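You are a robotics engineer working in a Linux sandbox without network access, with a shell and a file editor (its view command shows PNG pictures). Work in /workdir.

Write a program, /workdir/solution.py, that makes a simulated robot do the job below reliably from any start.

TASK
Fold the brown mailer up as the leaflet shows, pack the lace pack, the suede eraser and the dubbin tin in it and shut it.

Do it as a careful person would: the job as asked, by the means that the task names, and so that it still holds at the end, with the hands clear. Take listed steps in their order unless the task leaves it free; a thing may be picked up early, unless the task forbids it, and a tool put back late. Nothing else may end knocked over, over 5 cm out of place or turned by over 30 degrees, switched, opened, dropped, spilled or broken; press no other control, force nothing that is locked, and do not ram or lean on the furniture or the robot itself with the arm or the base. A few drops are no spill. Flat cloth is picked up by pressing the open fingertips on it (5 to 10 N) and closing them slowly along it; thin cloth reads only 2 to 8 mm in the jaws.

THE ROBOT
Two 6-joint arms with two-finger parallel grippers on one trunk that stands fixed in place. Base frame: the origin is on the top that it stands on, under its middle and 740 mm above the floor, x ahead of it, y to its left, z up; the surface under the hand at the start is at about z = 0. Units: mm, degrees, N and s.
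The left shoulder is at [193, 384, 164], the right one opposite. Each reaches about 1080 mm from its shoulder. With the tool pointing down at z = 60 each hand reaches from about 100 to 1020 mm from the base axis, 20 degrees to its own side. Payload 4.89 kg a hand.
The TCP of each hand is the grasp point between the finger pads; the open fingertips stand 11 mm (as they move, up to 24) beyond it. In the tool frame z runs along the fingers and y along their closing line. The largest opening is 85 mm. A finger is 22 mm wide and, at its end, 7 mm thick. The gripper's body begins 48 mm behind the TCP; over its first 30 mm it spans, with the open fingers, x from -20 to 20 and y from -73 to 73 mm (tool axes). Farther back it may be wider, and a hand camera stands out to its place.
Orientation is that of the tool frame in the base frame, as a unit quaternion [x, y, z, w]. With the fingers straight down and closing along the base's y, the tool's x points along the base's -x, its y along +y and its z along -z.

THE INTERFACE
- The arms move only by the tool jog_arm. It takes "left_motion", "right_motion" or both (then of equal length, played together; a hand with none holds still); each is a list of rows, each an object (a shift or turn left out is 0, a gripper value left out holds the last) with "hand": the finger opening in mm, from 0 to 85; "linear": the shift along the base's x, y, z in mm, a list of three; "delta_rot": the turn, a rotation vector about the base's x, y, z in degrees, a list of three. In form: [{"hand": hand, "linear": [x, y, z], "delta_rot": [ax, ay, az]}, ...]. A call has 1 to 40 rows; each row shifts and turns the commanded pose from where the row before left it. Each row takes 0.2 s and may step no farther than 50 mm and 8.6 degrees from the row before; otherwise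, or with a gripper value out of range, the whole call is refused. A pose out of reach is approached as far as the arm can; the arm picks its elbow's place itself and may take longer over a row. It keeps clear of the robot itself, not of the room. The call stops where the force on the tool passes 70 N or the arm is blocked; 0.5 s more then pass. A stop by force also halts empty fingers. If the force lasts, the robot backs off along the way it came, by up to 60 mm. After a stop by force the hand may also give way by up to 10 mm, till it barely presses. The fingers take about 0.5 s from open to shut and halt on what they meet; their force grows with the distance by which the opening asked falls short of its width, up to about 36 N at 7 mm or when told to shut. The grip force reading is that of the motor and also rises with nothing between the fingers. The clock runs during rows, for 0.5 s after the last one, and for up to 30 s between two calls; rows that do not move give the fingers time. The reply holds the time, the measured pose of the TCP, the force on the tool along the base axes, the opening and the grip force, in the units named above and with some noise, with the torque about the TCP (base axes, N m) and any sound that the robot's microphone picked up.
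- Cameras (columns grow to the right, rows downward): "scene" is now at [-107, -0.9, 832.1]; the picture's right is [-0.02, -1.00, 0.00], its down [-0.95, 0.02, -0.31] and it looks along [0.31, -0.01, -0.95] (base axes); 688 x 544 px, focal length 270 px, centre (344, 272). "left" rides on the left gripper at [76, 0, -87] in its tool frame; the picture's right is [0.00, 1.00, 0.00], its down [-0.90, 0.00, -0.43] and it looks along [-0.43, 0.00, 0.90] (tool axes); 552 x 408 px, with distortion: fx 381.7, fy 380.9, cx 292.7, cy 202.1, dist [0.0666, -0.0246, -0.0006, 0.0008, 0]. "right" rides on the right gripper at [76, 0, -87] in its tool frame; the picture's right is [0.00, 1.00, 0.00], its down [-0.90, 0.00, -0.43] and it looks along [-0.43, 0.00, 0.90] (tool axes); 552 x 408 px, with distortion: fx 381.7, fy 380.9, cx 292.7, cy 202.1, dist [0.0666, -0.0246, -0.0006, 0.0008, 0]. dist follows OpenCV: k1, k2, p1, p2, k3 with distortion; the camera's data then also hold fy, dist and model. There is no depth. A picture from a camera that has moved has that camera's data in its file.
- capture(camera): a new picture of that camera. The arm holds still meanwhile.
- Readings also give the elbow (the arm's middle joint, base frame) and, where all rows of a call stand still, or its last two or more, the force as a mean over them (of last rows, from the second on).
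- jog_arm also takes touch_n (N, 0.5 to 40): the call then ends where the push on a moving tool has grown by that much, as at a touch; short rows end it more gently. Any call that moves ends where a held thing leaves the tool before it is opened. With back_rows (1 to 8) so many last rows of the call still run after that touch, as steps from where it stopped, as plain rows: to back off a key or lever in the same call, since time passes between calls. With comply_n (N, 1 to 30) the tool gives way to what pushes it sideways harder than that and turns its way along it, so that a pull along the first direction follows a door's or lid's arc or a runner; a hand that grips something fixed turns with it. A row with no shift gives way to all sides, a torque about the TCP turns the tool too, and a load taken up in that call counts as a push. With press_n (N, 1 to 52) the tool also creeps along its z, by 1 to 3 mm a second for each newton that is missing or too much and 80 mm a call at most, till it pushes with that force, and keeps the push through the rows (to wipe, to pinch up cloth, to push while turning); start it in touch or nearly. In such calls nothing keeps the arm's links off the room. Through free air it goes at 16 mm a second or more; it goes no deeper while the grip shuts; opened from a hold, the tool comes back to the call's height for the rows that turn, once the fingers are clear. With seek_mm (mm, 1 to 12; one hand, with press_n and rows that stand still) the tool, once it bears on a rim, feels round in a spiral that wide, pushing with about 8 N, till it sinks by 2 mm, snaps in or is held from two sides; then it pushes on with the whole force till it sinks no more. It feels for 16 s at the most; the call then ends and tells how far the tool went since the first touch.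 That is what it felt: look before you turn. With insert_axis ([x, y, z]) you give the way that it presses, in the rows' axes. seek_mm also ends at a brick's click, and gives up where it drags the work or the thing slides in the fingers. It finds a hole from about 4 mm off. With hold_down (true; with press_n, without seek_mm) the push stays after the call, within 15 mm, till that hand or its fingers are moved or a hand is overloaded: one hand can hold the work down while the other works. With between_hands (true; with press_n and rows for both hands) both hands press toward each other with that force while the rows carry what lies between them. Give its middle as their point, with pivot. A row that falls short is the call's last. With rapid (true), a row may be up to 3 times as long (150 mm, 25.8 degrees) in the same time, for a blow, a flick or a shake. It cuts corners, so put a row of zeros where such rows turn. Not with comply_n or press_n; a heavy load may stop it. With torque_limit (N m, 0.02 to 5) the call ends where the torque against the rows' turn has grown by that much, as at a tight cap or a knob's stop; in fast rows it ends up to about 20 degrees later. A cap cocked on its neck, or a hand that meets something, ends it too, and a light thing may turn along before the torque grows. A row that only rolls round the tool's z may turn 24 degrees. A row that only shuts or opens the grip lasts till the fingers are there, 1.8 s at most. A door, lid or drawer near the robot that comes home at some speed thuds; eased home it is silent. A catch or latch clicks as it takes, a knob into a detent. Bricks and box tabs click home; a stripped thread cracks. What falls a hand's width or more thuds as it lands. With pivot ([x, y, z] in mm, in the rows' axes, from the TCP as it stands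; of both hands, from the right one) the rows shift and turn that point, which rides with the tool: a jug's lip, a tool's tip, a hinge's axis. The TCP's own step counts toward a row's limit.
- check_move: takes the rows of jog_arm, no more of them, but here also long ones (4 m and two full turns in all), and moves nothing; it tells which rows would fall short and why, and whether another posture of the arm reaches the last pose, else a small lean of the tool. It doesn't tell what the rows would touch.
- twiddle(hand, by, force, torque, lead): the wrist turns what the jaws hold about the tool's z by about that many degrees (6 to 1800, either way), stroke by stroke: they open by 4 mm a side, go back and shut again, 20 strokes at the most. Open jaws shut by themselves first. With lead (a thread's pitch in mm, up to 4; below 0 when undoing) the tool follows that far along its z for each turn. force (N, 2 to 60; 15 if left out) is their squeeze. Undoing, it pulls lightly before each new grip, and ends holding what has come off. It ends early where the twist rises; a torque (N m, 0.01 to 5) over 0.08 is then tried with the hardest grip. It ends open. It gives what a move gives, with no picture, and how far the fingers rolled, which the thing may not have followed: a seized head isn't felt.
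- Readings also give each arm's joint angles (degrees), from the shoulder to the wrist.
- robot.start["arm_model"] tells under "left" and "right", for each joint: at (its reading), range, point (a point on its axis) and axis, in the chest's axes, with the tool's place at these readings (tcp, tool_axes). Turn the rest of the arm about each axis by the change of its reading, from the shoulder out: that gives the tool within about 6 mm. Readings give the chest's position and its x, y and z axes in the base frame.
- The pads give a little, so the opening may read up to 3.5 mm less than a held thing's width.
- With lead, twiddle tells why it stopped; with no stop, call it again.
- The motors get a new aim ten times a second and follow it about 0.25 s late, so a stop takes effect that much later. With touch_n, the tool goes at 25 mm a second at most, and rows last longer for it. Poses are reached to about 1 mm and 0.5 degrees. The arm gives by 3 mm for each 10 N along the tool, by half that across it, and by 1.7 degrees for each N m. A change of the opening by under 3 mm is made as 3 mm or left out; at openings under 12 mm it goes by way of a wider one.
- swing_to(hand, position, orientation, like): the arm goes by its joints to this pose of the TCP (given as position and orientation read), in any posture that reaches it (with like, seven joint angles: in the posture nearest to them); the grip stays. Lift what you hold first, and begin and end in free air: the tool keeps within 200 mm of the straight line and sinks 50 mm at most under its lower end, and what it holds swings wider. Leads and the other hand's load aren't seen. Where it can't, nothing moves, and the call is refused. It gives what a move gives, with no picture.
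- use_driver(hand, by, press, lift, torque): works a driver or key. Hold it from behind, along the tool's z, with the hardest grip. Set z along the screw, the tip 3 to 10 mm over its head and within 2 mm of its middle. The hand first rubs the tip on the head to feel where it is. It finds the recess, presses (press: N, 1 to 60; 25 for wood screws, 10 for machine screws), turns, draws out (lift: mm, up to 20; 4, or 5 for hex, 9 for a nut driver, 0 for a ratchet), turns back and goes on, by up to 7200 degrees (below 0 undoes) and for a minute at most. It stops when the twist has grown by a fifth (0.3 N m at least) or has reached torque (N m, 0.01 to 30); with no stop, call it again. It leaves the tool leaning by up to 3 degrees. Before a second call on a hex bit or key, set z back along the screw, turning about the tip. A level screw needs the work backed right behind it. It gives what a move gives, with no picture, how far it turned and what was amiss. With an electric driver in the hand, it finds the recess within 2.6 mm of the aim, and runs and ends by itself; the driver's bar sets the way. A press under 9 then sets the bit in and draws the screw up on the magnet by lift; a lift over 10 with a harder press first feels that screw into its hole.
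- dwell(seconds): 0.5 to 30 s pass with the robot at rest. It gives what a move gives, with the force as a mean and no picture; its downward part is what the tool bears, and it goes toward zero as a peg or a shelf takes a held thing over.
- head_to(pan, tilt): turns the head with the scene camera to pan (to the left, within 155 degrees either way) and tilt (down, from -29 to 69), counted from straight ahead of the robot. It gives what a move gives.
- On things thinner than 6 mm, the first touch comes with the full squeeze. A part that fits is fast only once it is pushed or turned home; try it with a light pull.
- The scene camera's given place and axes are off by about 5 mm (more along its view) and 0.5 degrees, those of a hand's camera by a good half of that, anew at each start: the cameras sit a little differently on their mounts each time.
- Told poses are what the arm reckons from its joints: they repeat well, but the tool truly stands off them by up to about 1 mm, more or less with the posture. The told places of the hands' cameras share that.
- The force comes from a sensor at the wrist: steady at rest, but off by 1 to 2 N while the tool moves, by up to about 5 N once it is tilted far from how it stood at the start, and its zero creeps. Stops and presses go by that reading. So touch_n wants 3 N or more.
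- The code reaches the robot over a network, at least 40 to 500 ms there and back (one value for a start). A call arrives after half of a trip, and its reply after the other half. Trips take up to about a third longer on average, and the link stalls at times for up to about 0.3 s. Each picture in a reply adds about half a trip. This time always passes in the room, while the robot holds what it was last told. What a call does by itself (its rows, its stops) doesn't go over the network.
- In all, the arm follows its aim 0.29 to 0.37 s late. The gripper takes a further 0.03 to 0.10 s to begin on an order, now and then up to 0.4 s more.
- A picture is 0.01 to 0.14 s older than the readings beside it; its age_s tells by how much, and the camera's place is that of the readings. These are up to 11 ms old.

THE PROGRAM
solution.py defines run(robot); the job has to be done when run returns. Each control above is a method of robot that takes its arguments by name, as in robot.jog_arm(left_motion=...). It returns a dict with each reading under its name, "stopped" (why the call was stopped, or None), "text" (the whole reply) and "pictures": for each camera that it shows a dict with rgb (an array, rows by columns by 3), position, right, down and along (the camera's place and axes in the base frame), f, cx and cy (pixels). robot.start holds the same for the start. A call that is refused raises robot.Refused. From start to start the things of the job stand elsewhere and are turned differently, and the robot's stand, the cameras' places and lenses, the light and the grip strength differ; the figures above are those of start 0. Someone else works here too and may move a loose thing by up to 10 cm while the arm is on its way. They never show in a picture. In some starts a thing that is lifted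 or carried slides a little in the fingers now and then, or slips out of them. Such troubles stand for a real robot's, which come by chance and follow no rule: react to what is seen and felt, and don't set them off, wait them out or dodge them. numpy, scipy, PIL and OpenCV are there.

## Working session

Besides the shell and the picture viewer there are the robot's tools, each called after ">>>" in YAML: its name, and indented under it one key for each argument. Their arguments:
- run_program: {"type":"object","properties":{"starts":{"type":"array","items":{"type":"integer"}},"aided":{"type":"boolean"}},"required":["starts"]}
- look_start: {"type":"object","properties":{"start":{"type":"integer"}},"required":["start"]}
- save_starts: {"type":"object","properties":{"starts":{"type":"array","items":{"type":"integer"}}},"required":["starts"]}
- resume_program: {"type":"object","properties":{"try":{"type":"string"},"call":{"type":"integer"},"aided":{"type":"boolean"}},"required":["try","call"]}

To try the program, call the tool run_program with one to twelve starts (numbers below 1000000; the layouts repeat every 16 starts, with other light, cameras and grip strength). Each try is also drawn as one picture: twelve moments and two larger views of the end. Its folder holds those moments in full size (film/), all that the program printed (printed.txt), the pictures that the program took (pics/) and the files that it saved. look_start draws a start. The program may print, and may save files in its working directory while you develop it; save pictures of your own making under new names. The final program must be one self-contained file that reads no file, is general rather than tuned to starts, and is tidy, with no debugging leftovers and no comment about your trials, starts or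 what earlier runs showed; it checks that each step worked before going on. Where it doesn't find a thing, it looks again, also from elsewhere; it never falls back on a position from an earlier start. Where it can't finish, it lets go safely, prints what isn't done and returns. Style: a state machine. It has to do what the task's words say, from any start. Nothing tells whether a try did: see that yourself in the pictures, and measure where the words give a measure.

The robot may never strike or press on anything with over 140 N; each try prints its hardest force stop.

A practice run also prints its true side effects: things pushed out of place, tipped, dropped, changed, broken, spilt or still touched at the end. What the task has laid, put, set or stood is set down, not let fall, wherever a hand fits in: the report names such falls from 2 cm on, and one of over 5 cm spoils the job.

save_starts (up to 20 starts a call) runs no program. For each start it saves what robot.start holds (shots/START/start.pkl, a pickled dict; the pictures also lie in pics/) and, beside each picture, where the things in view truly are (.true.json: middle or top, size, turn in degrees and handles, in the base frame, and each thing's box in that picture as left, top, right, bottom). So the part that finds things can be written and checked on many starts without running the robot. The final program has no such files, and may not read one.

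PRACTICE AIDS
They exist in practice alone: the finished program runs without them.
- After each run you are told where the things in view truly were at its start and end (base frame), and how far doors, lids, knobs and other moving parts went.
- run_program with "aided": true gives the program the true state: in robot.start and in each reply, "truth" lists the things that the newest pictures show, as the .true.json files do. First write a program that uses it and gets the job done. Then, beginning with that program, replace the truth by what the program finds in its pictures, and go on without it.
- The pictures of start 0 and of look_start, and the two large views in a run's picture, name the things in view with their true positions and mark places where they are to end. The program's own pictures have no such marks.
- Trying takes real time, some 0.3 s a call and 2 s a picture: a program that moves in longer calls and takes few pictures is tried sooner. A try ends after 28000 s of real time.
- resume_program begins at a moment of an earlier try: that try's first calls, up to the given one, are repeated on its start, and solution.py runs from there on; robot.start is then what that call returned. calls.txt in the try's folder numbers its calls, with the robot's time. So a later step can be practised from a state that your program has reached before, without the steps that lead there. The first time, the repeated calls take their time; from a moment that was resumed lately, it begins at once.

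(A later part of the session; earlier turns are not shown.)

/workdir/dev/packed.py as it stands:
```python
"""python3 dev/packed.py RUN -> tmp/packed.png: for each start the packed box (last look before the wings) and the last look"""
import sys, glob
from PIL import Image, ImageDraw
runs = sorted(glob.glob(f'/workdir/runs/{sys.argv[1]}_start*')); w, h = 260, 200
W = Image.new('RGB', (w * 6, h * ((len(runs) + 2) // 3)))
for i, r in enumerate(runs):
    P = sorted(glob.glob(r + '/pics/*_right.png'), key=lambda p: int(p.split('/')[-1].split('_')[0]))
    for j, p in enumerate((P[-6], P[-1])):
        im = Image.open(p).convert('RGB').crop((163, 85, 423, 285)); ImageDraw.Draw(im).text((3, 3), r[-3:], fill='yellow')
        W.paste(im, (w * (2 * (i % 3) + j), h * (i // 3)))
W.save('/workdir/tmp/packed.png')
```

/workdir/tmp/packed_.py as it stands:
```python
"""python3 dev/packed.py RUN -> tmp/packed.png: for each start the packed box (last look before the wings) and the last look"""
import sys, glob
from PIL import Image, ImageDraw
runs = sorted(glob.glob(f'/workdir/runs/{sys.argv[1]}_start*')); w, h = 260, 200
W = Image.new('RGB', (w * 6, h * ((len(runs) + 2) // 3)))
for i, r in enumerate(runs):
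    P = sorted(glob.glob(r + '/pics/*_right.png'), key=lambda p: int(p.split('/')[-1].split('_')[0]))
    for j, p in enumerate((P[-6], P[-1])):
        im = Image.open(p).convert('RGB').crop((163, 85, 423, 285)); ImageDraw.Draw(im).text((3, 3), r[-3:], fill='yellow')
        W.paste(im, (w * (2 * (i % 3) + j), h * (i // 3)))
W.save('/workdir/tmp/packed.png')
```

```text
truly, at the start (base frame, mm): brown mailer middle [145.0, -105.0, 2.0], turned -70.0 degrees; lace pack middle [195.0, 245.0, 12.0], turned -86.0 degrees; brown mailer inside top [149.0, -104.0, 3.0], turned -70.0 degrees; suede eraser middle [139.0, 240.0, 12.0], turned -81.0 degrees; dubbin tin middle [72.0, 233.0, 13.0], turned -84.0 degrees; door lever middle [664.0, 661.0, 281.0], turned to -0.0 degrees (shut 0.0, open 40.0); orange t-shirt middle [351.0, 300.0, 30.0], its own corners (two of the hem, then the upper outer ends) [[274.0, 321.0, 2.0], [340.0, 271.0, 4.0], [339.0, 214.0, 1.0], [296.0, 389.0, 1.0]], the middle of its top edge [450.0, 275.0, 9.0], 18% lying open; brown mailer tuck flap middle [389.0, -16.0, 2.0], turned to -0.0 degrees (shut 90.0, open 0.0); mailer leaflet middle [546.0, -118.0, 133.0], turned -82.0 degrees; brown mailer left lid wing middle [273.0, 53.0, 2.0], turned to 0.0 degrees (shut 90.0, open 0.0); brown mailer lid middle [311.0, -45.0, 2.0], turned to -0.0 degrees (shut 90.0, open 0.0); brown mailer right lid wing middle [346.0, -143.0, 2.0], turned to 0.0 degrees (shut 90.0, open 0.0); brown mailer left back ear middle [190.0, 26.0, 2.0], turned to 0.0 degrees (shut 90.0, open 0.0); brown mailer back wall middle [229.0, -75.0, 2.0], turned to -0.0 degrees (shut 90.0, open 0.0); brown mailer right back ear middle [264.0, -176.0, 2.0], turned to 0.0 degrees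 (shut 90.0, open 0.0); brown mailer left outer wall middle [101.0, 13.0, 2.0], turned to -0.0 degrees (shut 90.0, open 0.0)
truly, at the end (base frame, mm): orange t-shirt middle [351.0, 300.0, 30.0], its own corners (two of the hem, then the upper outer ends) [[274.0, 321.0, 2.0], [340.0, 271.0, 4.0], [339.0, 214.0, 1.0], [296.0, 389.0, 1.0]], the middle of its top edge [450.0, 275.0, 9.0], 18% lying open; brown mailer left wall top middle [307.0, 64.0, 77.0], turned to 90.8 degrees (shut 90.0, open 0.0); brown mailer left lid wing middle [311.0, 57.0, 47.0], turned to 89.5 degrees (shut 90.0, open 0.0); brown mailer left outer wall middle [307.0, 67.0, 39.0], turned to 89.6 degrees (shut 90.0, open 0.0); yellow t-shirt middle [317.0, -507.0, 30.0], its own corners (two of the hem, then the upper outer ends) [[283.0, -579.0, 2.0], [343.0, -523.0, 4.0], [399.0, -533.0, 1.0], [220.0, -545.0, 1.0]], the middle of its top edge [359.0, -414.0, 9.0], 18% lying open; brown mailer right wall top middle [328.0, -105.0, 76.0], turned to 92.1 degrees (shut 90.0, open 0.0); brown mailer lid middle [318.0, -20.0, 74.0], turned to 91.5 degrees (shut 90.0, open 0.0); brown mailer right outer wall middle [329.0, -108.0, 39.0], turned to 89.6 degrees (shut 90.0, open 0.0); brown mailer right lid wing middle [330.0, -97.0, 47.0], turned to 89.5 degrees (shut 90.0, open 0.0); brown mailer right inner wall middle [328.0, -101.0, 40.0], turned to 87.4 degrees (shut 90.0, open 0.0); mailer leaflet middle [546.0, -118.0, 133.0], turned -82.0 degrees; brown mailer back wall middle [368.0, -14.0, 39.0], turned to 91.0 degrees (shut 90.0, open 0.0); goods tray middle [127.0, 239.0, 6.0], turned -84.0 degrees; brown mailer front wall middle [266.0, -27.0, 39.0], turned to 89.3 degrees (shut 90.0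, open 0.0); folded blue t-shirt middle [571.0, -503.0, 31.0], turned -89.0 degrees; folded teal t-shirt middle [579.0, -498.0, 10.0], turned -91.0 degrees
truly, parts that move: door lever turns from 0 (shut) to 40 (open) degrees: -0 at the start, -0 to -0 on the way, -0 at the end; brown mailer tuck flap turns from 90 (shut) to 0 (open) degrees: -0 at the start, -1.8 to 118.9 on the way, 88.2 at the end; brown mailer left lid wing turns from 90 (shut) to 0 (open) degrees: 0 at the start, 0 to 172 on the way, 89.5 at the end; brown mailer lid turns from 90 (shut) to 0 (open) degrees: -0 at the start, -15.7 to 91.5 on the way, 91.5 at the end; brown mailer right lid wing turns from 90 (shut) to 0 (open) degrees: 0 at the start, 0 to 172 on the way, 89.5 at the end; brown mailer left back ear turns from 90 (shut) to 0 (open) degrees: 0 at the start, -30.6 to 89.9 on the way, 89.5 at the end; brown mailer back wall turns from 90 (shut) to 0 (open) degrees: -0 at the start, -0 to 149.9 on the way, 91 at the end; brown mailer right back ear turns from 90 (shut) to 0 (open) degrees: 0 at the start, -30.6 to 164.4 on the way, 89.5 at the end

start 254: the program ran to its end; ended at 1195 s after 487 calls; force stops 0; side effects: none; picture: runs/080_start254/film.png
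truly, at the start (base frame, mm): brown mailer middle [147.0, -128.0, 2.0], turned -128.0 degrees; lace pack middle [189.0, 243.0, 12.0], turned -92.0 degrees; brown mailer inside top [150.0, -131.0, 3.0], turned -128.0 degrees; suede eraser middle [133.0, 243.0, 12.0], turned -87.0 degrees; dubbin tin middle [65.0, 243.0, 13.0], turned -90.0 degrees; mailer leaflet middle [569.0, -101.0, 133.0], turned -93.0 degrees; brown mailer left inner wall middle [273.0, 35.0, 2.0], turned to 0.0 degrees (shut 90.0, open 0.0); brown mailer left lid wing middle [350.0, -152.0, 2.0], turned to 0.0 degrees (shut 90.0, open 0.0); brown mailer left back ear middle [282.0, -96.0, 2.0], turned to 0.0 degrees (shut 90.0, open 0.0); brown mailer left wall top middle [249.0, 4.0, 2.0], turned to 0.0 degrees (shut 90.0, open 0.0); orange t-shirt middle [351.0, 300.0, 30.0], its own corners (two of the hem, then the upper outer ends) [[274.0, 321.0, 2.0], [340.0, 271.0, 4.0], [339.0, 214.0, 1.0], [296.0, 389.0, 1.0]], the middle of its top edge [450.0, 275.0, 9.0], 18% lying open; brown mailer left outer wall middle [224.0, -29.0, 2.0], turned to -0.0 degrees (shut 90.0, open 0.0); brown mailer lid middle [287.0, -236.0, 2.0], turned to -0.0 degrees (shut 90.0, open 0.0); brown mailer tuck flap middle [353.0, -287.0, 2.0], turned to -0.0 degrees (shut 90.0, open 0.0); brown mailer back wall middle [217.0, -183.0, 2.0], turned to -0.0 degrees (shut 90.0, open 0.0); brown mailer left front ear middle [143.0, 10.0, 2.0], turned to -0.0 degrees (shut 90.0, open 0.0)
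truly, at the end (base frame, mm): orange t-shirt middle [351.0, 300.0, 30.0], its own corners (two of the hem, then the upper outer ends) [[274.0, 321.0, 2.0], [340.0, 271.0, 4.0], [339.0, 214.0, 1.0], [296.0, 389.0, 1.0]], the middle of its top edge [450.0, 275.0, 9.0], 18% lying open; brown mailer left wall top middle [304.0, 64.0, 77.0], turned to 89.5 degrees (shut 90.0, open 0.0); brown mailer left outer wall middle [303.0, 68.0, 39.0], turned to 89.6 degrees (shut 90.0, open 0.0); brown mailer left inner wall middle [304.0, 60.0, 40.0], turned to 90.0 degrees (shut 90.0, open 0.0); yellow t-shirt middle [317.0, -507.0, 30.0], its own corners (two of the hem, then the upper outer ends) [[283.0, -579.0, 2.0], [343.0, -523.0, 4.0], [399.0, -533.0, 1.0], [220.0, -545.0, 1.0]], the middle of its top edge [359.0, -414.0, 9.0], 18% lying open; brown mailer right wall top middle [326.0, -105.0, 77.0], turned to 90.3 degrees (shut 90.0, open 0.0); brown mailer lid middle [315.0, -20.0, 74.0], turned to 91.5 degrees (shut 90.0, open 0.0); brown mailer right outer wall middle [326.0, -108.0, 39.0], turned to 89.6 degrees (shut 90.0, open 0.0); brown mailer right lid wing middle [327.0, -97.0, 47.0], turned to 89.3 degrees (shut 90.0, open 0.0); brown mailer right inner wall middle [325.0, -101.0, 40.0], turned to 89.1 degrees (shut 90.0, open 0.0); goods tray middle [122.0, 244.0, 6.0], turned -90.0 degrees; brown mailer tuck flap middle [266.0, -27.0, 38.0], turned to 88.2 degrees (shut 90.0, open 0.0); brown mailer front wall middle [263.0, -27.0, 39.0], turned to 89.3 degrees (shut 90.0, open 0.0); mailer leaflet middle [569.0, -101.0, 133.0], turned -93.0 degrees; folded blue t-shirt middle [571.0, -503.0, 31.0], turned -89.0 degrees; folded teal t-shirt middle [579.0,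 -498.0, 10.0], turned -91.0 degrees
truly, parts that move: brown mailer left inner wall turns from 90 (shut) to 0 (open) degrees: 0 at the start, -0.1 to 107.8 on the way, 90 at the end; brown mailer left lid wing turns from 90 (shut) to 0 (open) degrees: 0 at the start, 0 to 172 on the way, 89.2 at the end; brown mailer left back ear turns from 90 (shut) to 0 (open) degrees: 0 at the start, -30.7 to 90 on the way, 89.5 at the end; brown mailer left wall top turns from 90 (shut) to 0 (open) degrees: 0 at the start, -0.1 to 97 on the way, 89.5 at the end; brown mailer left outer wall turns from 90 (shut) to 0 (open) degrees: -0 at the start, -0.2 to 90.3 on the way, 89.6 at the end; brown mailer lid turns from 90 (shut) to 0 (open) degrees: -0 at the start, -16.1 to 91.5 on the way, 91.5 at the end; brown mailer tuck flap turns from 90 (shut) to 0 (open) degrees: -0 at the start, -0.8 to 117.6 on the way, 88.2 at the end; brown mailer back wall turns from 90 (shut) to 0 (open) degrees: -0 at the start, -0 to 149.8 on the way, 91 at the end

start 255: the program ran to its end; ended at 1238 s after 499 calls; force stops 0; side effects: none; picture: runs/080_start255/film.png
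truly, at the start (base frame, mm): brown mailer middle [165.0, -76.0, 2.0], turned -104.0 degrees; lace pack middle [183.0, 271.0, 12.0], turned -88.0 degrees; brown mailer inside top [169.0, -77.0, 3.0], turned -104.0 degrees; suede eraser middle [127.0, 267.0, 12.0], turned -83.0 degrees; dubbin tin middle [59.0, 262.0, 13.0], turned -86.0 degrees; mailer leaflet middle [562.0, -31.0, 133.0], turned -86.0 degrees; brown mailer left lid wing middle [361.0, -18.0, 2.0], turned to 0.0 degrees (shut 90.0, open 0.0); brown mailer left back ear middle [277.0, 7.0, 2.0], turned to 0.0 degrees (shut 90.0, open 0.0); brown mailer tuck flap middle [417.0, -140.0, 2.0], turned to -0.0 degrees (shut 90.0, open 0.0); orange t-shirt middle [351.0, 300.0, 30.0], its own corners (two of the hem, then the upper outer ends) [[274.0, 321.0, 2.0], [340.0, 271.0, 4.0], [339.0, 214.0, 1.0], [296.0, 389.0, 1.0]], the middle of its top edge [450.0, 275.0, 9.0], 18% lying open; brown mailer lid middle [336.0, -120.0, 2.0], turned to -0.0 degrees (shut 90.0, open 0.0); brown mailer left inner wall middle [216.0, 124.0, 2.0], turned to 0.0 degrees (shut 90.0, open 0.0); brown mailer left wall top middle [207.0, 86.0, 2.0], turned to 0.0 degrees (shut 90.0, open 0.0); brown mailer left outer wall middle [196.0, 46.0, 2.0], turned to -0.0 degrees (shut 90.0, open 0.0); brown mailer back wall middle [252.0, -98.0, 2.0], turned to -0.0 degrees (shut 90.0, open 0.0); door lever middle [664.0, 661.0, 281.0], turned to -0.0 degrees (shut 0.0, open 40.0)
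truly, at the end (base frame, mm): orange t-shirt middle [351.0, 300.0, 30.0], its own corners (two of the hem, then the upper outer ends) [[274.0, 321.0, 2.0], [340.0, 271.0, 4.0], [339.0, 214.0, 1.0], [296.0, 389.0, 1.0]], the middle of its top edge [450.0, 275.0, 9.0], 18% lying open; brown mailer left wall top middle [306.0, 64.0, 76.0], turned to 93.3 degrees (shut 90.0, open 0.0); brown mailer left lid wing middle [310.0, 57.0, 47.0], turned to 89.9 degrees (shut 90.0, open 0.0); brown mailer left outer wall middle [306.0, 68.0, 39.0], turned to 89.7 degrees (shut 90.0, open 0.0); yellow t-shirt middle [317.0, -507.0, 30.0], its own corners (two of the hem, then the upper outer ends) [[283.0, -579.0, 2.0], [343.0, -523.0, 4.0], [399.0, -533.0, 1.0], [220.0, -545.0, 1.0]], the middle of its top edge [359.0, -414.0, 9.0], 18% lying open; brown mailer right wall top middle [331.0, -104.0, 77.0], turned to 89.8 degrees (shut 90.0, open 0.0); brown mailer lid middle [319.0, -20.0, 74.0], turned to 91.5 degrees (shut 90.0, open 0.0); brown mailer right outer wall middle [331.0, -108.0, 39.0], turned to 89.6 degrees (shut 90.0, open 0.0); brown mailer right lid wing middle [332.0, -96.0, 47.0], turned to 90.0 degrees (shut 90.0, open 0.0); brown mailer right inner wall middle [330.0, -100.0, 40.0], turned to 89.6 degrees (shut 90.0, open 0.0); goods tray middle [115.0, 266.0, 6.0], turned -86.0 degrees; brown mailer tuck flap middle [270.0, -27.0, 38.0], turned to 88.2 degrees (shut 90.0, open 0.0); brown mailer front wall middle [267.0, -27.0, 39.0], turned to 89.3 degrees (shut 90.0, open 0.0); folded blue t-shirt middle [571.0, -503.0, 31.0], turned -89.0 degrees; mailer leaflet middle [562.0, -31.0, 133.0], turned -86.0 degrees; folded teal t-shirt middle [579.0, -498.0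, 10.0], turned -91.0 degrees
truly, parts that move: brown mailer left lid wing turns from 90 (shut) to 0 (open) degrees: 0 at the start, 0 to 172 on the way, 89.9 at the end; brown mailer left back ear turns from 90 (shut) to 0 (open) degrees: 0 at the start, -30.1 to 90 on the way, 89.5 at the end; brown mailer tuck flap turns from 90 (shut) to 0 (open) degrees: -0 at the start, -1.3 to 119.7 on the way, 88.2 at the end; brown mailer lid turns from 90 (shut) to 0 (open) degrees: -0 at the start, -17 to 91.5 on the way, 91.5 at the end; brown mailer left inner wall turns from 90 (shut) to 0 (open) degrees: 0 at the start, 0 to 108 on the way, 86.2 at the end; brown mailer left wall top turns from 90 (shut) to 0 (open) degrees: 0 at the start, 0 to 99.3 on the way, 93.3 at the end; brown mailer left outer wall turns from 90 (shut) to 0 (open) degrees: -0 at the start, -0.2 to 90.3 on the way, 89.7 at the end; brown mailer back wall turns from 90 (shut) to 0 (open) degrees: -0 at the start, -0 to 149.7 on the way, 91 at the end

start 256: the program ran to its end; ended at 1182 s after 483 calls; force stops 0; side effects: none; picture: runs/080_start256/film.png
truly, at the start (base frame, mm): brown mailer middle [152.0, -126.0, 2.0], turned -92.0 degrees; lace pack middle [188.0, 274.0, 12.0], turned -89.0 degrees; brown mailer inside top [156.0, -126.0, 3.0], turned -92.0 degrees; suede eraser middle [132.0, 271.0, 12.0], turned -84.0 degrees; dubbin tin middle [64.0, 267.0, 13.0], turned -87.0 degrees; door lever middle [664.0, 661.0, 281.0], turned to -0.0 degrees (shut 0.0, open 40.0); mailer leaflet middle [542.0, -4.0, 133.0], turned -85.0 degrees; brown mailer left lid wing middle [332.0, -29.0, 2.0], turned to 0.0 degrees (shut 90.0, open 0.0); brown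 mailer tuck flap middle [412.0, -137.0, 2.0], turned to -0.0 degrees (shut 90.0, open 0.0); brown mailer lid middle [329.0, -133.0, 2.0], turned to -0.0 degrees (shut 90.0, open 0.0); brown mailer left back ear middle [244.0, -22.0, 2.0], turned to 0.0 degrees (shut 90.0, open 0.0); orange t-shirt middle [351.0, 300.0, 30.0], its own corners (two of the hem, then the upper outer ends) [[274.0, 321.0, 2.0], [340.0, 271.0, 4.0], [339.0, 214.0, 1.0], [296.0, 389.0, 1.0]], the middle of its top edge [450.0, 275.0, 9.0], 18% lying open; door middle [664.0, 950.0, 259.0], turned to 0.0 degrees (shut 0.0, open 100.0); brown mailer back wall middle [241.0, -129.0, 2.0], turned to -0.0 degrees (shut 90.0, open 0.0); brown mailer left wall top middle [159.0, 41.0, 2.0], turned to 0.0 degrees (shut 90.0, open 0.0); brown mailer left inner wall middle [161.0, 81.0, 2.0], turned to 0.0 degrees (shut 90.0, open 0.0)
truly, at the end (base frame, mm): orange t-shirt middle [351.0, 300.0, 30.0], its own corners (two of the hem, then the upper outer ends) [[274.0, 321.0, 2.0], [340.0, 271.0, 4.0], [339.0, 214.0, 1.0], [296.0, 389.0, 1.0]], the middle of its top edge [450.0, 275.0, 9.0], 18% lying open; brown mailer left wall top middle [306.0, 70.0, 77.0], turned to 90.4 degrees (shut 90.0, open 0.0); brown mailer left lid wing middle [310.0, 63.0, 47.0], turned to 89.3 degrees (shut 90.0, open 0.0); brown mailer left outer wall middle [306.0, 73.0, 39.0], turned to 89.6 degrees (shut 90.0, open 0.0); yellow t-shirt middle [317.0, -507.0, 30.0], its own corners (two of the hem, then the upper outer ends) [[283.0, -579.0, 2.0], [343.0, -523.0, 4.0], [399.0, -533.0, 1.0], [220.0, -545.0, 1.0]], the middle of its top edge [359.0, -414.0, 9.0], 18% lying open; brown mailer right wall top middle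 [327.0, -99.0, 77.0], turned to 88.7 degrees (shut 90.0, open 0.0); brown mailer lid middle [317.0, -14.0, 74.0], turned to 91.5 degrees (shut 90.0, open 0.0); brown mailer right outer wall middle [328.0, -102.0, 39.0], turned to 89.6 degrees (shut 90.0, open 0.0); brown mailer right lid wing middle [329.0, -91.0, 47.0], turned to 89.6 degrees (shut 90.0, open 0.0); brown mailer right inner wall middle [327.0, -95.0, 40.0], turned to 90.7 degrees (shut 90.0, open 0.0); brown mailer back wall middle [367.0, -8.0, 39.0], turned to 91.0 degrees (shut 90.0, open 0.0); mailer leaflet middle [542.0, -4.0, 133.0], turned -85.0 degrees; brown mailer tuck flap middle [268.0, -21.0, 38.0], turned to 88.2 degrees (shut 90.0, open 0.0); brown mailer front wall middle [265.0, -21.0, 39.0], turned to 89.3 degrees (shut 90.0, open 0.0); goods tray middle [120.0, 270.0, 6.0], turned -87.0 degrees; folded blue t-shirt middle [571.0, -503.0, 31.0], turned -89.0 degrees
truly, parts that move: door lever turns from 0 (shut) to 40 (open) degrees: -0 at the start, -0 to -0 on the way, -0 at the end; brown mailer left lid wing turns from 90 (shut) to 0 (open) degrees: 0 at the start, 0 to 172 on the way, 89.3 at the end; brown mailer tuck flap turns from 90 (shut) to 0 (open) degrees: -0 at the start, -2 to 119 on the way, 88.2 at the end; brown mailer lid turns from 90 (shut) to 0 (open) degrees: -0 at the start, -15.8 to 91.5 on the way, 91.5 at the end; brown mailer left back ear turns from 90 (shut) to 0 (open) degrees: 0 at the start, -30.6 to 90 on the way, 89.5 at the end; door turns from 0 (shut) to 100 (open) degrees: 0 at the start, 0 to 0 on the way, 0 at the end; brown mailer back wall turns from 90 (shut) to 0 (open) degrees: -0 at the start, -0 to 150 on the way, 91 at the end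; brown mailer left wall top turns from 90 (shut) to 0 (open) degrees: 0 at the start, 0 to 99.2 on the way, 90.4 at the end

start 257: the program ran to its end; ended at 1232 s after 487 calls; force stops 0; side effects: none; picture: runs/080_start257/film.png
truly, at the start (base frame, mm): brown mailer middle [160.0, -94.0, 2.0], turned -93.0 degrees; lace pack middle [190.0, 260.0, 12.0], turned -84.0 degrees; brown mailer inside top [164.0, -95.0, 3.0], turned -93.0 degrees; suede eraser middle [135.0, 253.0, 12.0], turned -79.0 degrees; dubbin tin middle [67.0, 243.0, 13.0], turned -82.0 degrees; door lever middle [664.0, 661.0, 281.0], turned to -0.0 degrees (shut 0.0, open 40.0); mailer leaflet middle [609.0, -25.0, 133.0], turned -91.0 degrees; brown mailer left lid wing middle [342.0, -1.0, 2.0], turned to 0.0 degrees (shut 90.0, open 0.0); brown mailer tuck flap middle [420.0, -110.0, 2.0], turned to -0.0 degrees (shut 90.0, open 0.0); brown mailer lid middle [337.0, -105.0, 2.0], turned to -0.0 degrees (shut 90.0, open 0.0); brown mailer left back ear middle [254.0, 8.0, 2.0], turned to 0.0 degrees (shut 90.0, open 0.0); brown mailer back wall middle [249.0, -100.0, 2.0], turned to -0.0 degrees (shut 90.0, open 0.0); brown mailer right lid wing middle [329.0, -209.0, 2.0], turned to 0.0 degrees (shut 90.0, open 0.0); orange t-shirt middle [351.0, 300.0, 30.0], its own corners (two of the hem, then the upper outer ends) [[274.0, 321.0, 2.0], [340.0, 271.0, 4.0], [339.0, 214.0, 1.0], [296.0, 389.0, 1.0]], the middle of its top edge [450.0, 275.0, 9.0], 18% lying open; door middle [664.0, 950.0, 259.0], turned to 0.0 degrees (shut 0.0, open 100.0); brown mailer left outer wall middle [168.0, 31.0, 2.0], turned to -0.0 degrees (shut 90.0, open 0.0)
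truly, at the end (base frame, mm): orange t-shirt middle [351.0, 300.0, 30.0], its own corners (two of the hem, then the upper outer ends) [[274.0, 321.0, 2.0], [340.0, 271.0, 4.0], [339.0, 214.0, 1.0], [296.0, 389.0, 1.0]], the middle of its top edge [450.0, 275.0, 9.0], 18% lying open; brown mailer left wall top middle [312.0, 63.0, 77.0], turned to 89.4 degrees (shut 90.0, open 0.0); brown mailer left lid wing middle [316.0, 55.0, 47.0], turned to 89.9 degrees (shut 90.0, open 0.0); brown mailer left outer wall middle [312.0, 66.0, 39.0], turned to 89.6 degrees (shut 90.0, open 0.0); yellow t-shirt middle [317.0, -507.0, 30.0], its own corners (two of the hem, then the upper outer ends) [[283.0, -579.0, 2.0], [343.0, -523.0, 4.0], [399.0, -533.0, 1.0], [220.0, -545.0, 1.0]], the middle of its top edge [359.0, -414.0, 9.0], 18% lying open; brown mailer right wall top middle [330.0, -106.0, 77.0], turned to 89.3 degrees (shut 90.0, open 0.0); brown mailer lid middle [321.0, -22.0, 74.0], turned to 91.5 degrees (shut 90.0, open 0.0); brown mailer right outer wall middle [330.0, -110.0, 39.0], turned to 89.6 degrees (shut 90.0, open 0.0); brown mailer right lid wing middle [332.0, -98.0, 47.0], turned to 89.5 degrees (shut 90.0, open 0.0); brown mailer right inner wall middle [330.0, -103.0, 40.0], turned to 90.2 degrees (shut 90.0, open 0.0); brown mailer back wall middle [372.0, -16.0, 39.0], turned to 91.0 degrees (shut 90.0, open 0.0); goods tray middle [123.0, 251.0, 6.0], turned -82.0 degrees; brown mailer tuck flap middle [272.0, -27.0, 38.0], turned to 88.2 degrees (shut 90.0, open 0.0); brown mailer front wall middle [269.0, -27.0, 39.0], turned to 89.3 degrees (shut 90.0, open 0.0); folded blue t-shirt middle [571.0, -503.0, 31.0], turned -89.0 degrees; folded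 teal t-shirt middle [579.0, -498.0, 10.0], turned -91.0 degrees
truly, parts that move: door lever turns from 0 (shut) to 40 (open) degrees: -0 at the start, -0 to -0 on the way, -0 at the end; brown mailer left lid wing turns from 90 (shut) to 0 (open) degrees: 0 at the start, 0 to 172 on the way, 89.9 at the end; brown mailer tuck flap turns from 90 (shut) to 0 (open) degrees: -0 at the start, -1.6 to 118.5 on the way, 88.2 at the end; brown mailer lid turns from 90 (shut) to 0 (open) degrees: -0 at the start, -15.4 to 91.5 on the way, 91.5 at the end; brown mailer left back ear turns from 90 (shut) to 0 (open) degrees: 0 at the start, -29.5 to 89.8 on the way, 89.5 at the end; brown mailer back wall turns from 90 (shut) to 0 (open) degrees: -0 at the start, -0 to 149.7 on the way, 91 at the end; brown mailer right lid wing turns from 90 (shut) to 0 (open) degrees: 0 at the start, 0 to 172 on the way, 89.5 at the end; door turns from 0 (shut) to 100 (open) degrees: 0 at the start, 0 to 0 on the way, 0 at the end
Trying to pack the lace pack: the right hand lost its hold.

start 258: the program ran to its end; ended at 1353 s after 481 calls; force stops 0; side effects: none; picture: runs/080_start258/film.png
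truly, at the start (base frame, mm): brown mailer middle [153.0, -85.0, 2.0], turned -69.0 degrees; lace pack middle [188.0, 237.0, 12.0], turned -96.0 degrees; brown mailer inside top [157.0, -83.0, 3.0], turned -69.0 degrees; suede eraser middle [132.0, 241.0, 12.0], turned -91.0 degrees; dubbin tin middle [65.0, 246.0, 13.0], turned -94.0 degrees; door lever middle [664.0, 661.0, 281.0], turned to -0.0 degrees (shut 0.0, open 40.0); mailer leaflet middle [582.0, -55.0, 133.0], turned -81.0 degrees; brown mailer tuck flap middle [396.0, 8.0, 2.0], turned to -0.0 degrees (shut 90.0, open 0.0); brown mailer lid middle [318.0, -22.0, 2.0], turned to -0.0 degrees (shut 90.0, open 0.0); brown mailer left lid wing middle [280.0, 75.0, 2.0], turned to 0.0 degrees (shut 90.0, open 0.0); orange t-shirt middle [351.0, 300.0, 30.0], its own corners (two of the hem, then the upper outer ends) [[274.0, 321.0, 2.0], [340.0, 271.0, 4.0], [339.0, 214.0, 1.0], [296.0, 389.0, 1.0]], the middle of its top edge [450.0, 275.0, 9.0], 18% lying open; brown mailer right lid wing middle [354.0, -120.0, 2.0], turned to 0.0 degrees (shut 90.0, open 0.0); brown mailer back wall middle [236.0, -53.0, 2.0], turned to -0.0 degrees (shut 90.0, open 0.0); brown mailer left back ear middle [197.0, 47.0, 2.0], turned to 0.0 degrees (shut 90.0, open 0.0); brown mailer right back ear middle [273.0, -154.0, 2.0], turned to 0.0 degrees (shut 90.0, open 0.0)
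truly, at the end (base frame, mm): orange t-shirt middle [351.0, 300.0, 30.0], its own corners (two of the hem, then the upper outer ends) [[274.0, 321.0, 2.0], [340.0, 271.0, 4.0], [339.0, 214.0, 1.0], [296.0, 389.0, 1.0]], the middle of its top edge [450.0, 275.0, 9.0], 18% lying open; brown mailer left wall top middle [308.0, 64.0, 77.0], turned to 90.7 degrees (shut 90.0, open 0.0); brown mailer left outer wall middle [308.0, 67.0, 39.0], turned to 89.6 degrees (shut 90.0, open 0.0); yellow t-shirt middle [317.0, -507.0, 30.0], its own corners (two of the hem, then the upper outer ends) [[283.0, -579.0, 2.0], [343.0, -523.0, 4.0], [399.0, -533.0, 1.0], [220.0, -545.0, 1.0]], the middle of its top edge [359.0, -414.0, 9.0], 18% lying open; brown mailer left inner wall middle [309.0, 60.0, 40.0], turned to 88.8 degrees (shut 90.0, open 0.0); brown mailer right wall top middle [330.0, -105.0, 77.0], turned to 89.7 degrees (shut 90.0, open 0.0); brown mailer lid middle [319.0, -21.0, 74.0], turned to 91.5 degrees (shut 90.0, open 0.0); brown mailer right outer wall middle [330.0, -108.0, 39.0], turned to 89.6 degrees (shut 90.0, open 0.0); brown mailer right lid wing middle [332.0, -97.0, 47.0], turned to 90.4 degrees (shut 90.0, open 0.0); brown mailer right inner wall middle [330.0, -101.0, 40.0], turned to 89.7 degrees (shut 90.0, open 0.0); brown mailer back wall middle [369.0, -14.0, 39.0], turned to 91.0 degrees (shut 90.0, open 0.0); goods tray middle [121.0, 244.0, 6.0], turned -93.0 degrees; brown mailer tuck flap middle [271.0, -27.0, 38.0], turned to 88.2 degrees (shut 90.0, open 0.0); brown mailer front wall middle [268.0, -27.0, 39.0], turned to 89.3 degrees (shut 90.0, open 0.0); folded blue t-shirt middle [571.0, -503.0, 31.0], turned -89.0 degrees; folded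 teal t-shirt middle [579.0, -498.0, 10.0], turned -91.0 degrees
truly, parts that move: door lever turns from 0 (shut) to 40 (open) degrees: -0 at the start, -0 to -0 on the way, -0 at the end; brown mailer tuck flap turns from 90 (shut) to 0 (open) degrees: -0 at the start, -0.8 to 120.7 on the way, 88.2 at the end; brown mailer lid turns from 90 (shut) to 0 (open) degrees: -0 at the start, -15.4 to 91.5 on the way, 91.5 at the end; brown mailer left lid wing turns from 90 (shut) to 0 (open) degrees: 0 at the start, 0 to 172 on the way, 90.8 at the end; brown mailer right lid wing turns from 90 (shut) to 0 (open) degrees: 0 at the start, 0 to 172 on the way, 90.4 at the end; brown mailer back wall turns from 90 (shut) to 0 (open) degrees: -0 at the start, -0 to 150.4 on the way, 91 at the end; brown mailer left back ear turns from 90 (shut) to 0 (open) degrees: 0 at the start, -34.6 to 89.8 on the way, 89.5 at the end; brown mailer right back ear turns from 90 (shut) to 0 (open) degrees: 0 at the start, -34.6 to 163.3 on the way, 89.5 at the end

start 259: the program ran to its end; ended at 1205 s after 482 calls; force stops 0; side effects: none; picture: runs/080_start259/film.png
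truly, at the start (base frame, mm): brown mailer middle [162.0, -84.0, 2.0], turned -58.0 degrees; lace pack middle [153.0, 246.0, 12.0], turned -101.0 degrees; brown mailer inside top [165.0, -82.0, 3.0], turned -58.0 degrees; suede eraser middle [98.0, 255.0, 12.0], turned -96.0 degrees; dubbin tin middle [31.0, 265.0, 13.0], turned -99.0 degrees; door lever middle [664.0, 661.0, 281.0], turned to -0.0 degrees (shut 0.0, open 40.0); mailer leaflet middle [558.0, -74.0, 133.0], turned -95.0 degrees; brown mailer tuck flap middle [383.0, 52.0, 2.0], turned to -0.0 degrees (shut 90.0, open 0.0); brown mailer right lid wing middle [366.0, -81.0, 2.0], turned to 0.0 degrees (shut 90.0, open 0.0); brown mailer lid middle [312.0, 8.0, 2.0], turned to -0.0 degrees (shut 90.0, open 0.0); brown mailer left lid wing middle [256.0, 97.0, 2.0], turned to 0.0 degrees (shut 90.0, open 0.0); brown mailer right back ear middle [293.0, -130.0, 2.0], turned to 0.0 degrees (shut 90.0, open 0.0); brown mailer back wall middle [238.0, -37.0, 2.0], turned to -0.0 degrees (shut 90.0, open 0.0); door middle [664.0, 950.0, 259.0], turned to 0.0 degrees (shut 0.0, open 100.0); orange t-shirt middle [351.0, 300.0, 30.0], its own corners (two of the hem, then the upper outer ends) [[274.0, 321.0, 2.0], [340.0, 271.0, 4.0], [339.0, 214.0, 1.0], [296.0, 389.0, 1.0]], the middle of its top edge [450.0, 275.0, 9.0], 18% lying open; brown mailer left back ear middle [180.0, 54.0, 2.0], turned to 0.0 degrees (shut 90.0, open 0.0)
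truly, at the end (base frame, mm): orange t-shirt middle [351.0, 300.0, 30.0], its own corners (two of the hem, then the upper outer ends) [[274.0, 321.0, 2.0], [340.0, 271.0, 4.0], [339.0, 214.0, 1.0], [296.0, 389.0, 1.0]], the middle of its top edge [450.0, 275.0, 9.0], 18% lying open; brown mailer left wall top middle [307.0, 66.0, 77.0], turned to 90.6 degrees (shut 90.0, open 0.0); brown mailer left outer wall middle [306.0, 70.0, 39.0], turned to 89.6 degrees (shut 90.0, open 0.0); brown mailer left inner wall middle [307.0, 63.0, 40.0], turned to 88.8 degrees (shut 90.0, open 0.0); yellow t-shirt middle [317.0, -507.0, 30.0], its own corners (two of the hem, then the upper outer ends) [[283.0, -579.0, 2.0], [343.0, -523.0, 4.0], [399.0, -533.0, 1.0], [220.0, -545.0, 1.0]], the middle of its top edge [359.0, -414.0, 9.0], 18% lying open; brown mailer right wall top middle [331.0, -102.0, 77.0], turned to 88.7 degrees (shut 90.0, open 0.0); brown mailer lid middle [319.0, -18.0, 74.0], turned to 91.5 degrees (shut 90.0, open 0.0); brown mailer right outer wall middle [331.0, -106.0, 39.0], turned to 89.6 degrees (shut 90.0, open 0.0); brown mailer right lid wing middle [332.0, -94.0, 47.0], turned to 89.4 degrees (shut 90.0, open 0.0); brown mailer right inner wall middle [330.0, -99.0, 40.0], turned to 90.7 degrees (shut 90.0, open 0.0); brown mailer back wall middle [369.0, -11.0, 39.0], turned to 91.0 degrees (shut 90.0, open 0.0); brown mailer tuck flap middle [270.0, -25.0, 38.0], turned to 88.2 degrees (shut 90.0, open 0.0); brown mailer front wall middle [267.0, -25.0, 39.0], turned to 89.3 degrees (shut 90.0, open 0.0); folded blue t-shirt middle [571.0, -503.0, 31.0], turned -89.0 degrees; mailer leaflet middle [558.0, -74.0, 133.0], turned -95.0 degrees;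 goods tray middle [86.0, 257.0, 6.0], turned -99.0 degrees
truly, parts that move: door lever turns from 0 (shut) to 40 (open) degrees: -0 at the start, -0 to -0 on the way, -0 at the end; brown mailer tuck flap turns from 90 (shut) to 0 (open) degrees: -0 at the start, -0.6 to 119.4 on the way, 88.2 at the end; brown mailer right lid wing turns from 90 (shut) to 0 (open) degrees: 0 at the start, 0 to 172 on the way, 89.4 at the end; brown mailer lid turns from 90 (shut) to 0 (open) degrees: -0 at the start, -16.7 to 91.5 on the way, 91.5 at the end; brown mailer left lid wing turns from 90 (shut) to 0 (open) degrees: 0 at the start, 0 to 172 on the way, 89.4 at the end; brown mailer right back ear turns from 90 (shut) to 0 (open) degrees: 0 at the start, -30.1 to 163.2 on the way, 89.5 at the end; brown mailer back wall turns from 90 (shut) to 0 (open) degrees: -0 at the start, -0 to 149.8 on the way, 91 at the end; door turns from 0 (shut) to 100 (open) degrees: 0 at the start, 0 to 0 on the way, 0 at the end
```

```bash
cd /workdir; python3 tmp/packed_.py 080; cmp solution.py final3.py && echo same; sed -n 1,48p runs/080_start249/calls.txt | tr '\n' ';' | cut -c1-1500; echo; grep -n capture runs/080_start257/calls.txt | sed -n 19,36p | tr '\n' ';'; ls runs/080_start257/pics | grep right.png | tr '\n' ' '
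```

```text
same
1 2.2 s jog_arm;2 2.5 s capture;3 6.0 s jog_arm;4 6.2 s capture;5 12.1 s jog_arm;6 12.4 s capture;7 16.6 s jog_arm;8 16.9 s capture;9 18.7 s jog_arm;10 20.4 s jog_arm;11 24.5 s jog_arm;12 26.2 s jog_arm;13 26.4 s capture;14 30.4 s jog_arm;15 34.5 s jog_arm;16 38.5 s jog_arm;17 40.5 s jog_arm;18 44.2 s jog_arm;19 48.5 s jog_arm;20 52.1 s jog_arm;21 53.1 s jog_arm;22 57.8 s jog_arm;23 59.3 s jog_arm;24 68.2 s jog_arm;25 74.1 s jog_arm;26 76.4 s jog_arm;27 77.7 s jog_arm;28 79.1 s jog_arm;29 80.6 s jog_arm;30 83.1 s jog_arm;31 84.6 s jog_arm;32 85.9 s jog_arm;33 87.0 s jog_arm;34 89.2 s jog_arm;35 92.1 s jog_arm;36 92.4 s capture;37 97.3 s jog_arm;38 101.4 s jog_arm;39 104.6 s jog_arm;40 108.5 s jog_arm;41 110.0 s jog_arm;42 112.3 s jog_arm;43 116.0 s jog_arm;44 116.2 s capture;45 120.4 s jog_arm;46 124.2 s jog_arm;47 128.3 s jog_arm;48 132.1 s jog_arm;

286:286 756.0 s capture;321:321 841.4 s capture;333:333 867.9 s capture;336:336 876.5 s capture;339:339 879.9 s capture;341:341 881.5 s capture;348:348 900.5 s capture;355:355 913.9 s capture;358:358 919.3 s capture;361:361 922.6 s capture;363:363 924.3 s capture;370:370 942.4 s capture;379:379 961.9 s capture;382:382 967.4 s capture;385:385 971.0 s capture;387:387 972.8 s capture;394:394 990.8 s capture;403:403 1008.5 s capture;000_right.png 002_right.png 005_right.png 008_right.png 012_right.png 021_right.png 051_right.png 062_right.png 083_right.png 107_right.png 133_right.png 144_right.png 173_right.png 197_right.png 226_right.png 250_right.png 264_right.png 300_right.png 320_right.png 334_right.png 371_right.png 383_right.png 387_right.png 390_right.png 392_right.png 399_right.png 406_right.png 410_right.png 413_right.png 415_right.png 422_right.png 431_right.png 434_right.png 438_right.png 440_right.png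 447_right.png 456_right.png 474_right.png 492_right.png 516_right.png 537_right.png 543_right.png 
```

View /workdir/tmp/packed.png

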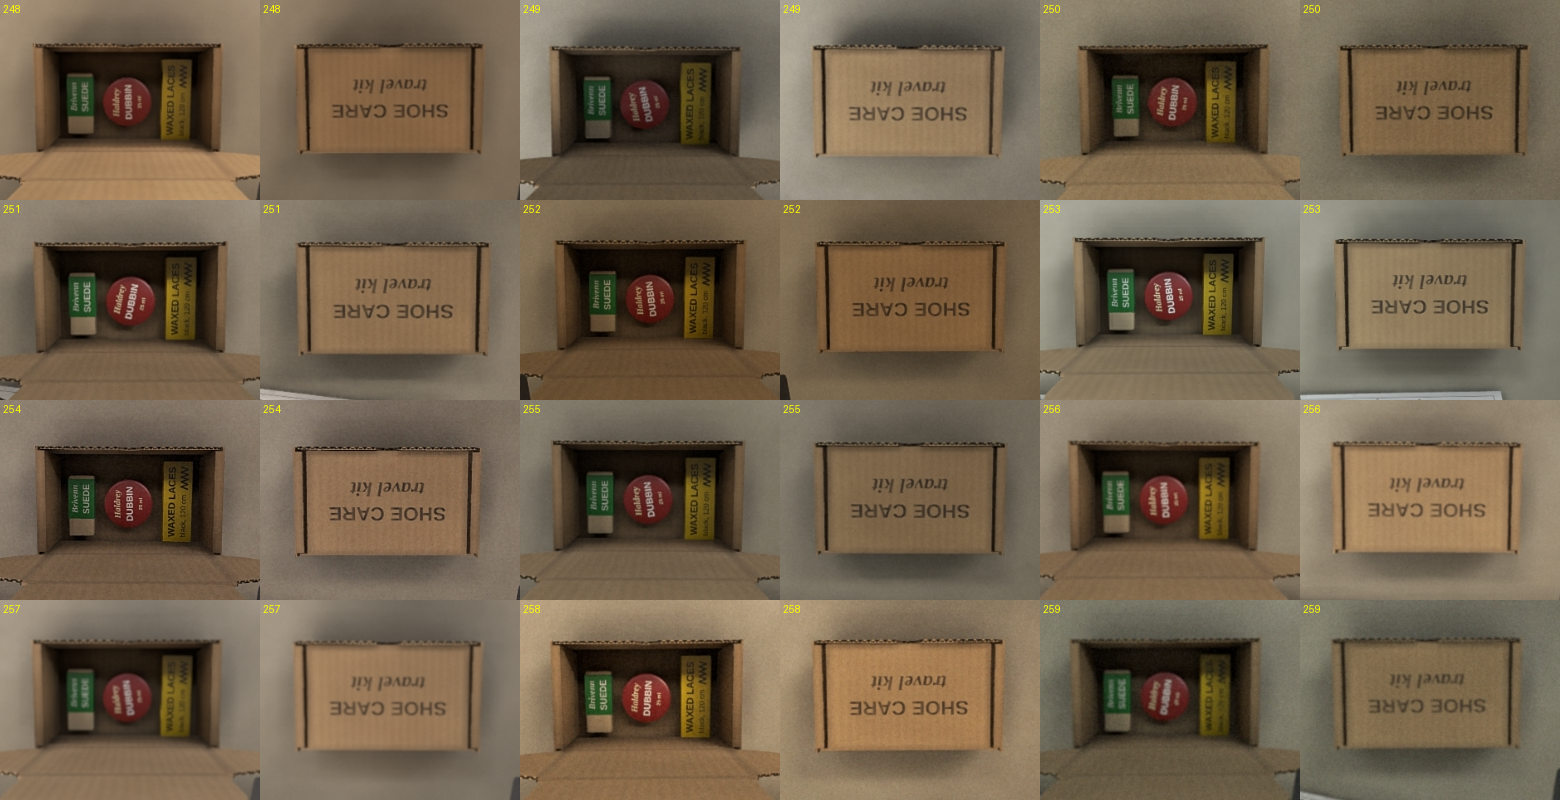

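```bash
cd /workdir && python3 - <<'E'
from PIL import Image, ImageDraw
ns=['387','399','406','415']
W=Image.new('RGB',(4*414,306))
for i,n in enumerate(ns):
    im=Image.open(f'runs/080_start257/pics/{n}_right.png').resize((414,306),Image.LANCZOS)
    ImageDraw.Draw(im).text((4,4),n,fill='red'); W.paste(im,(i*414,0))
W.save('tmp/a.png')
E
sed -n 341,348p runs/080_start257/calls.txt; cat runs/080_start*/printed.txt; rm -rf __pycache__; cmp solution.py runs/080_start259/solution.py && echo "solution.py is the tested file"
```

```text
341 881.5 s capture
342 883.4 s jog_arm
343 890.5 s jog_arm
344 891.6 s jog_arm
345 893.5 s jog_arm
346 894.9 s jog_arm
347 900.2 s jog_arm
348 900.5 s capture
Trying to lift the lid off the table: a move stopped in row 3 (right hand): the force on the tool passed its limit at 70 N (the readings are from after the stop); the commanded pose is now the measured one.
Trying to pack the lace pack: the right hand lost its hold.
solution.py is the tested file
```

View /workdir/tmp/a.png

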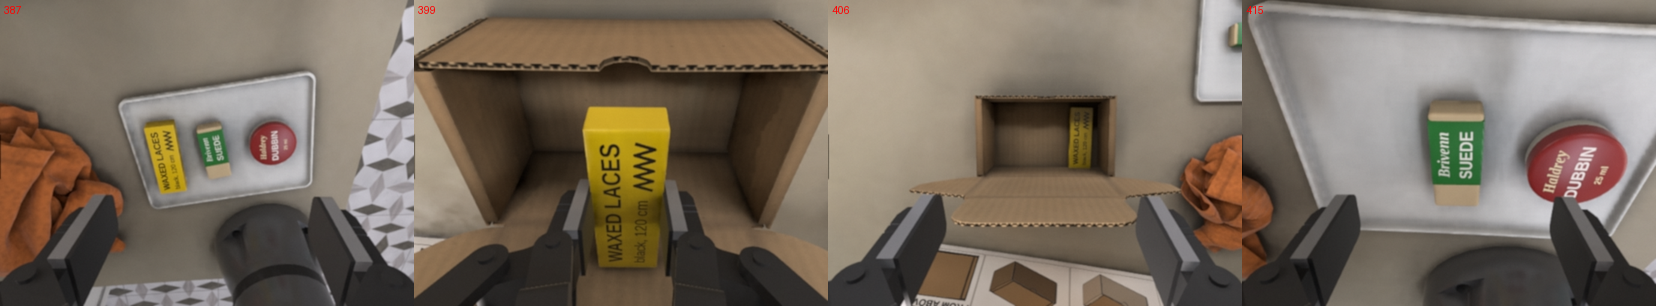

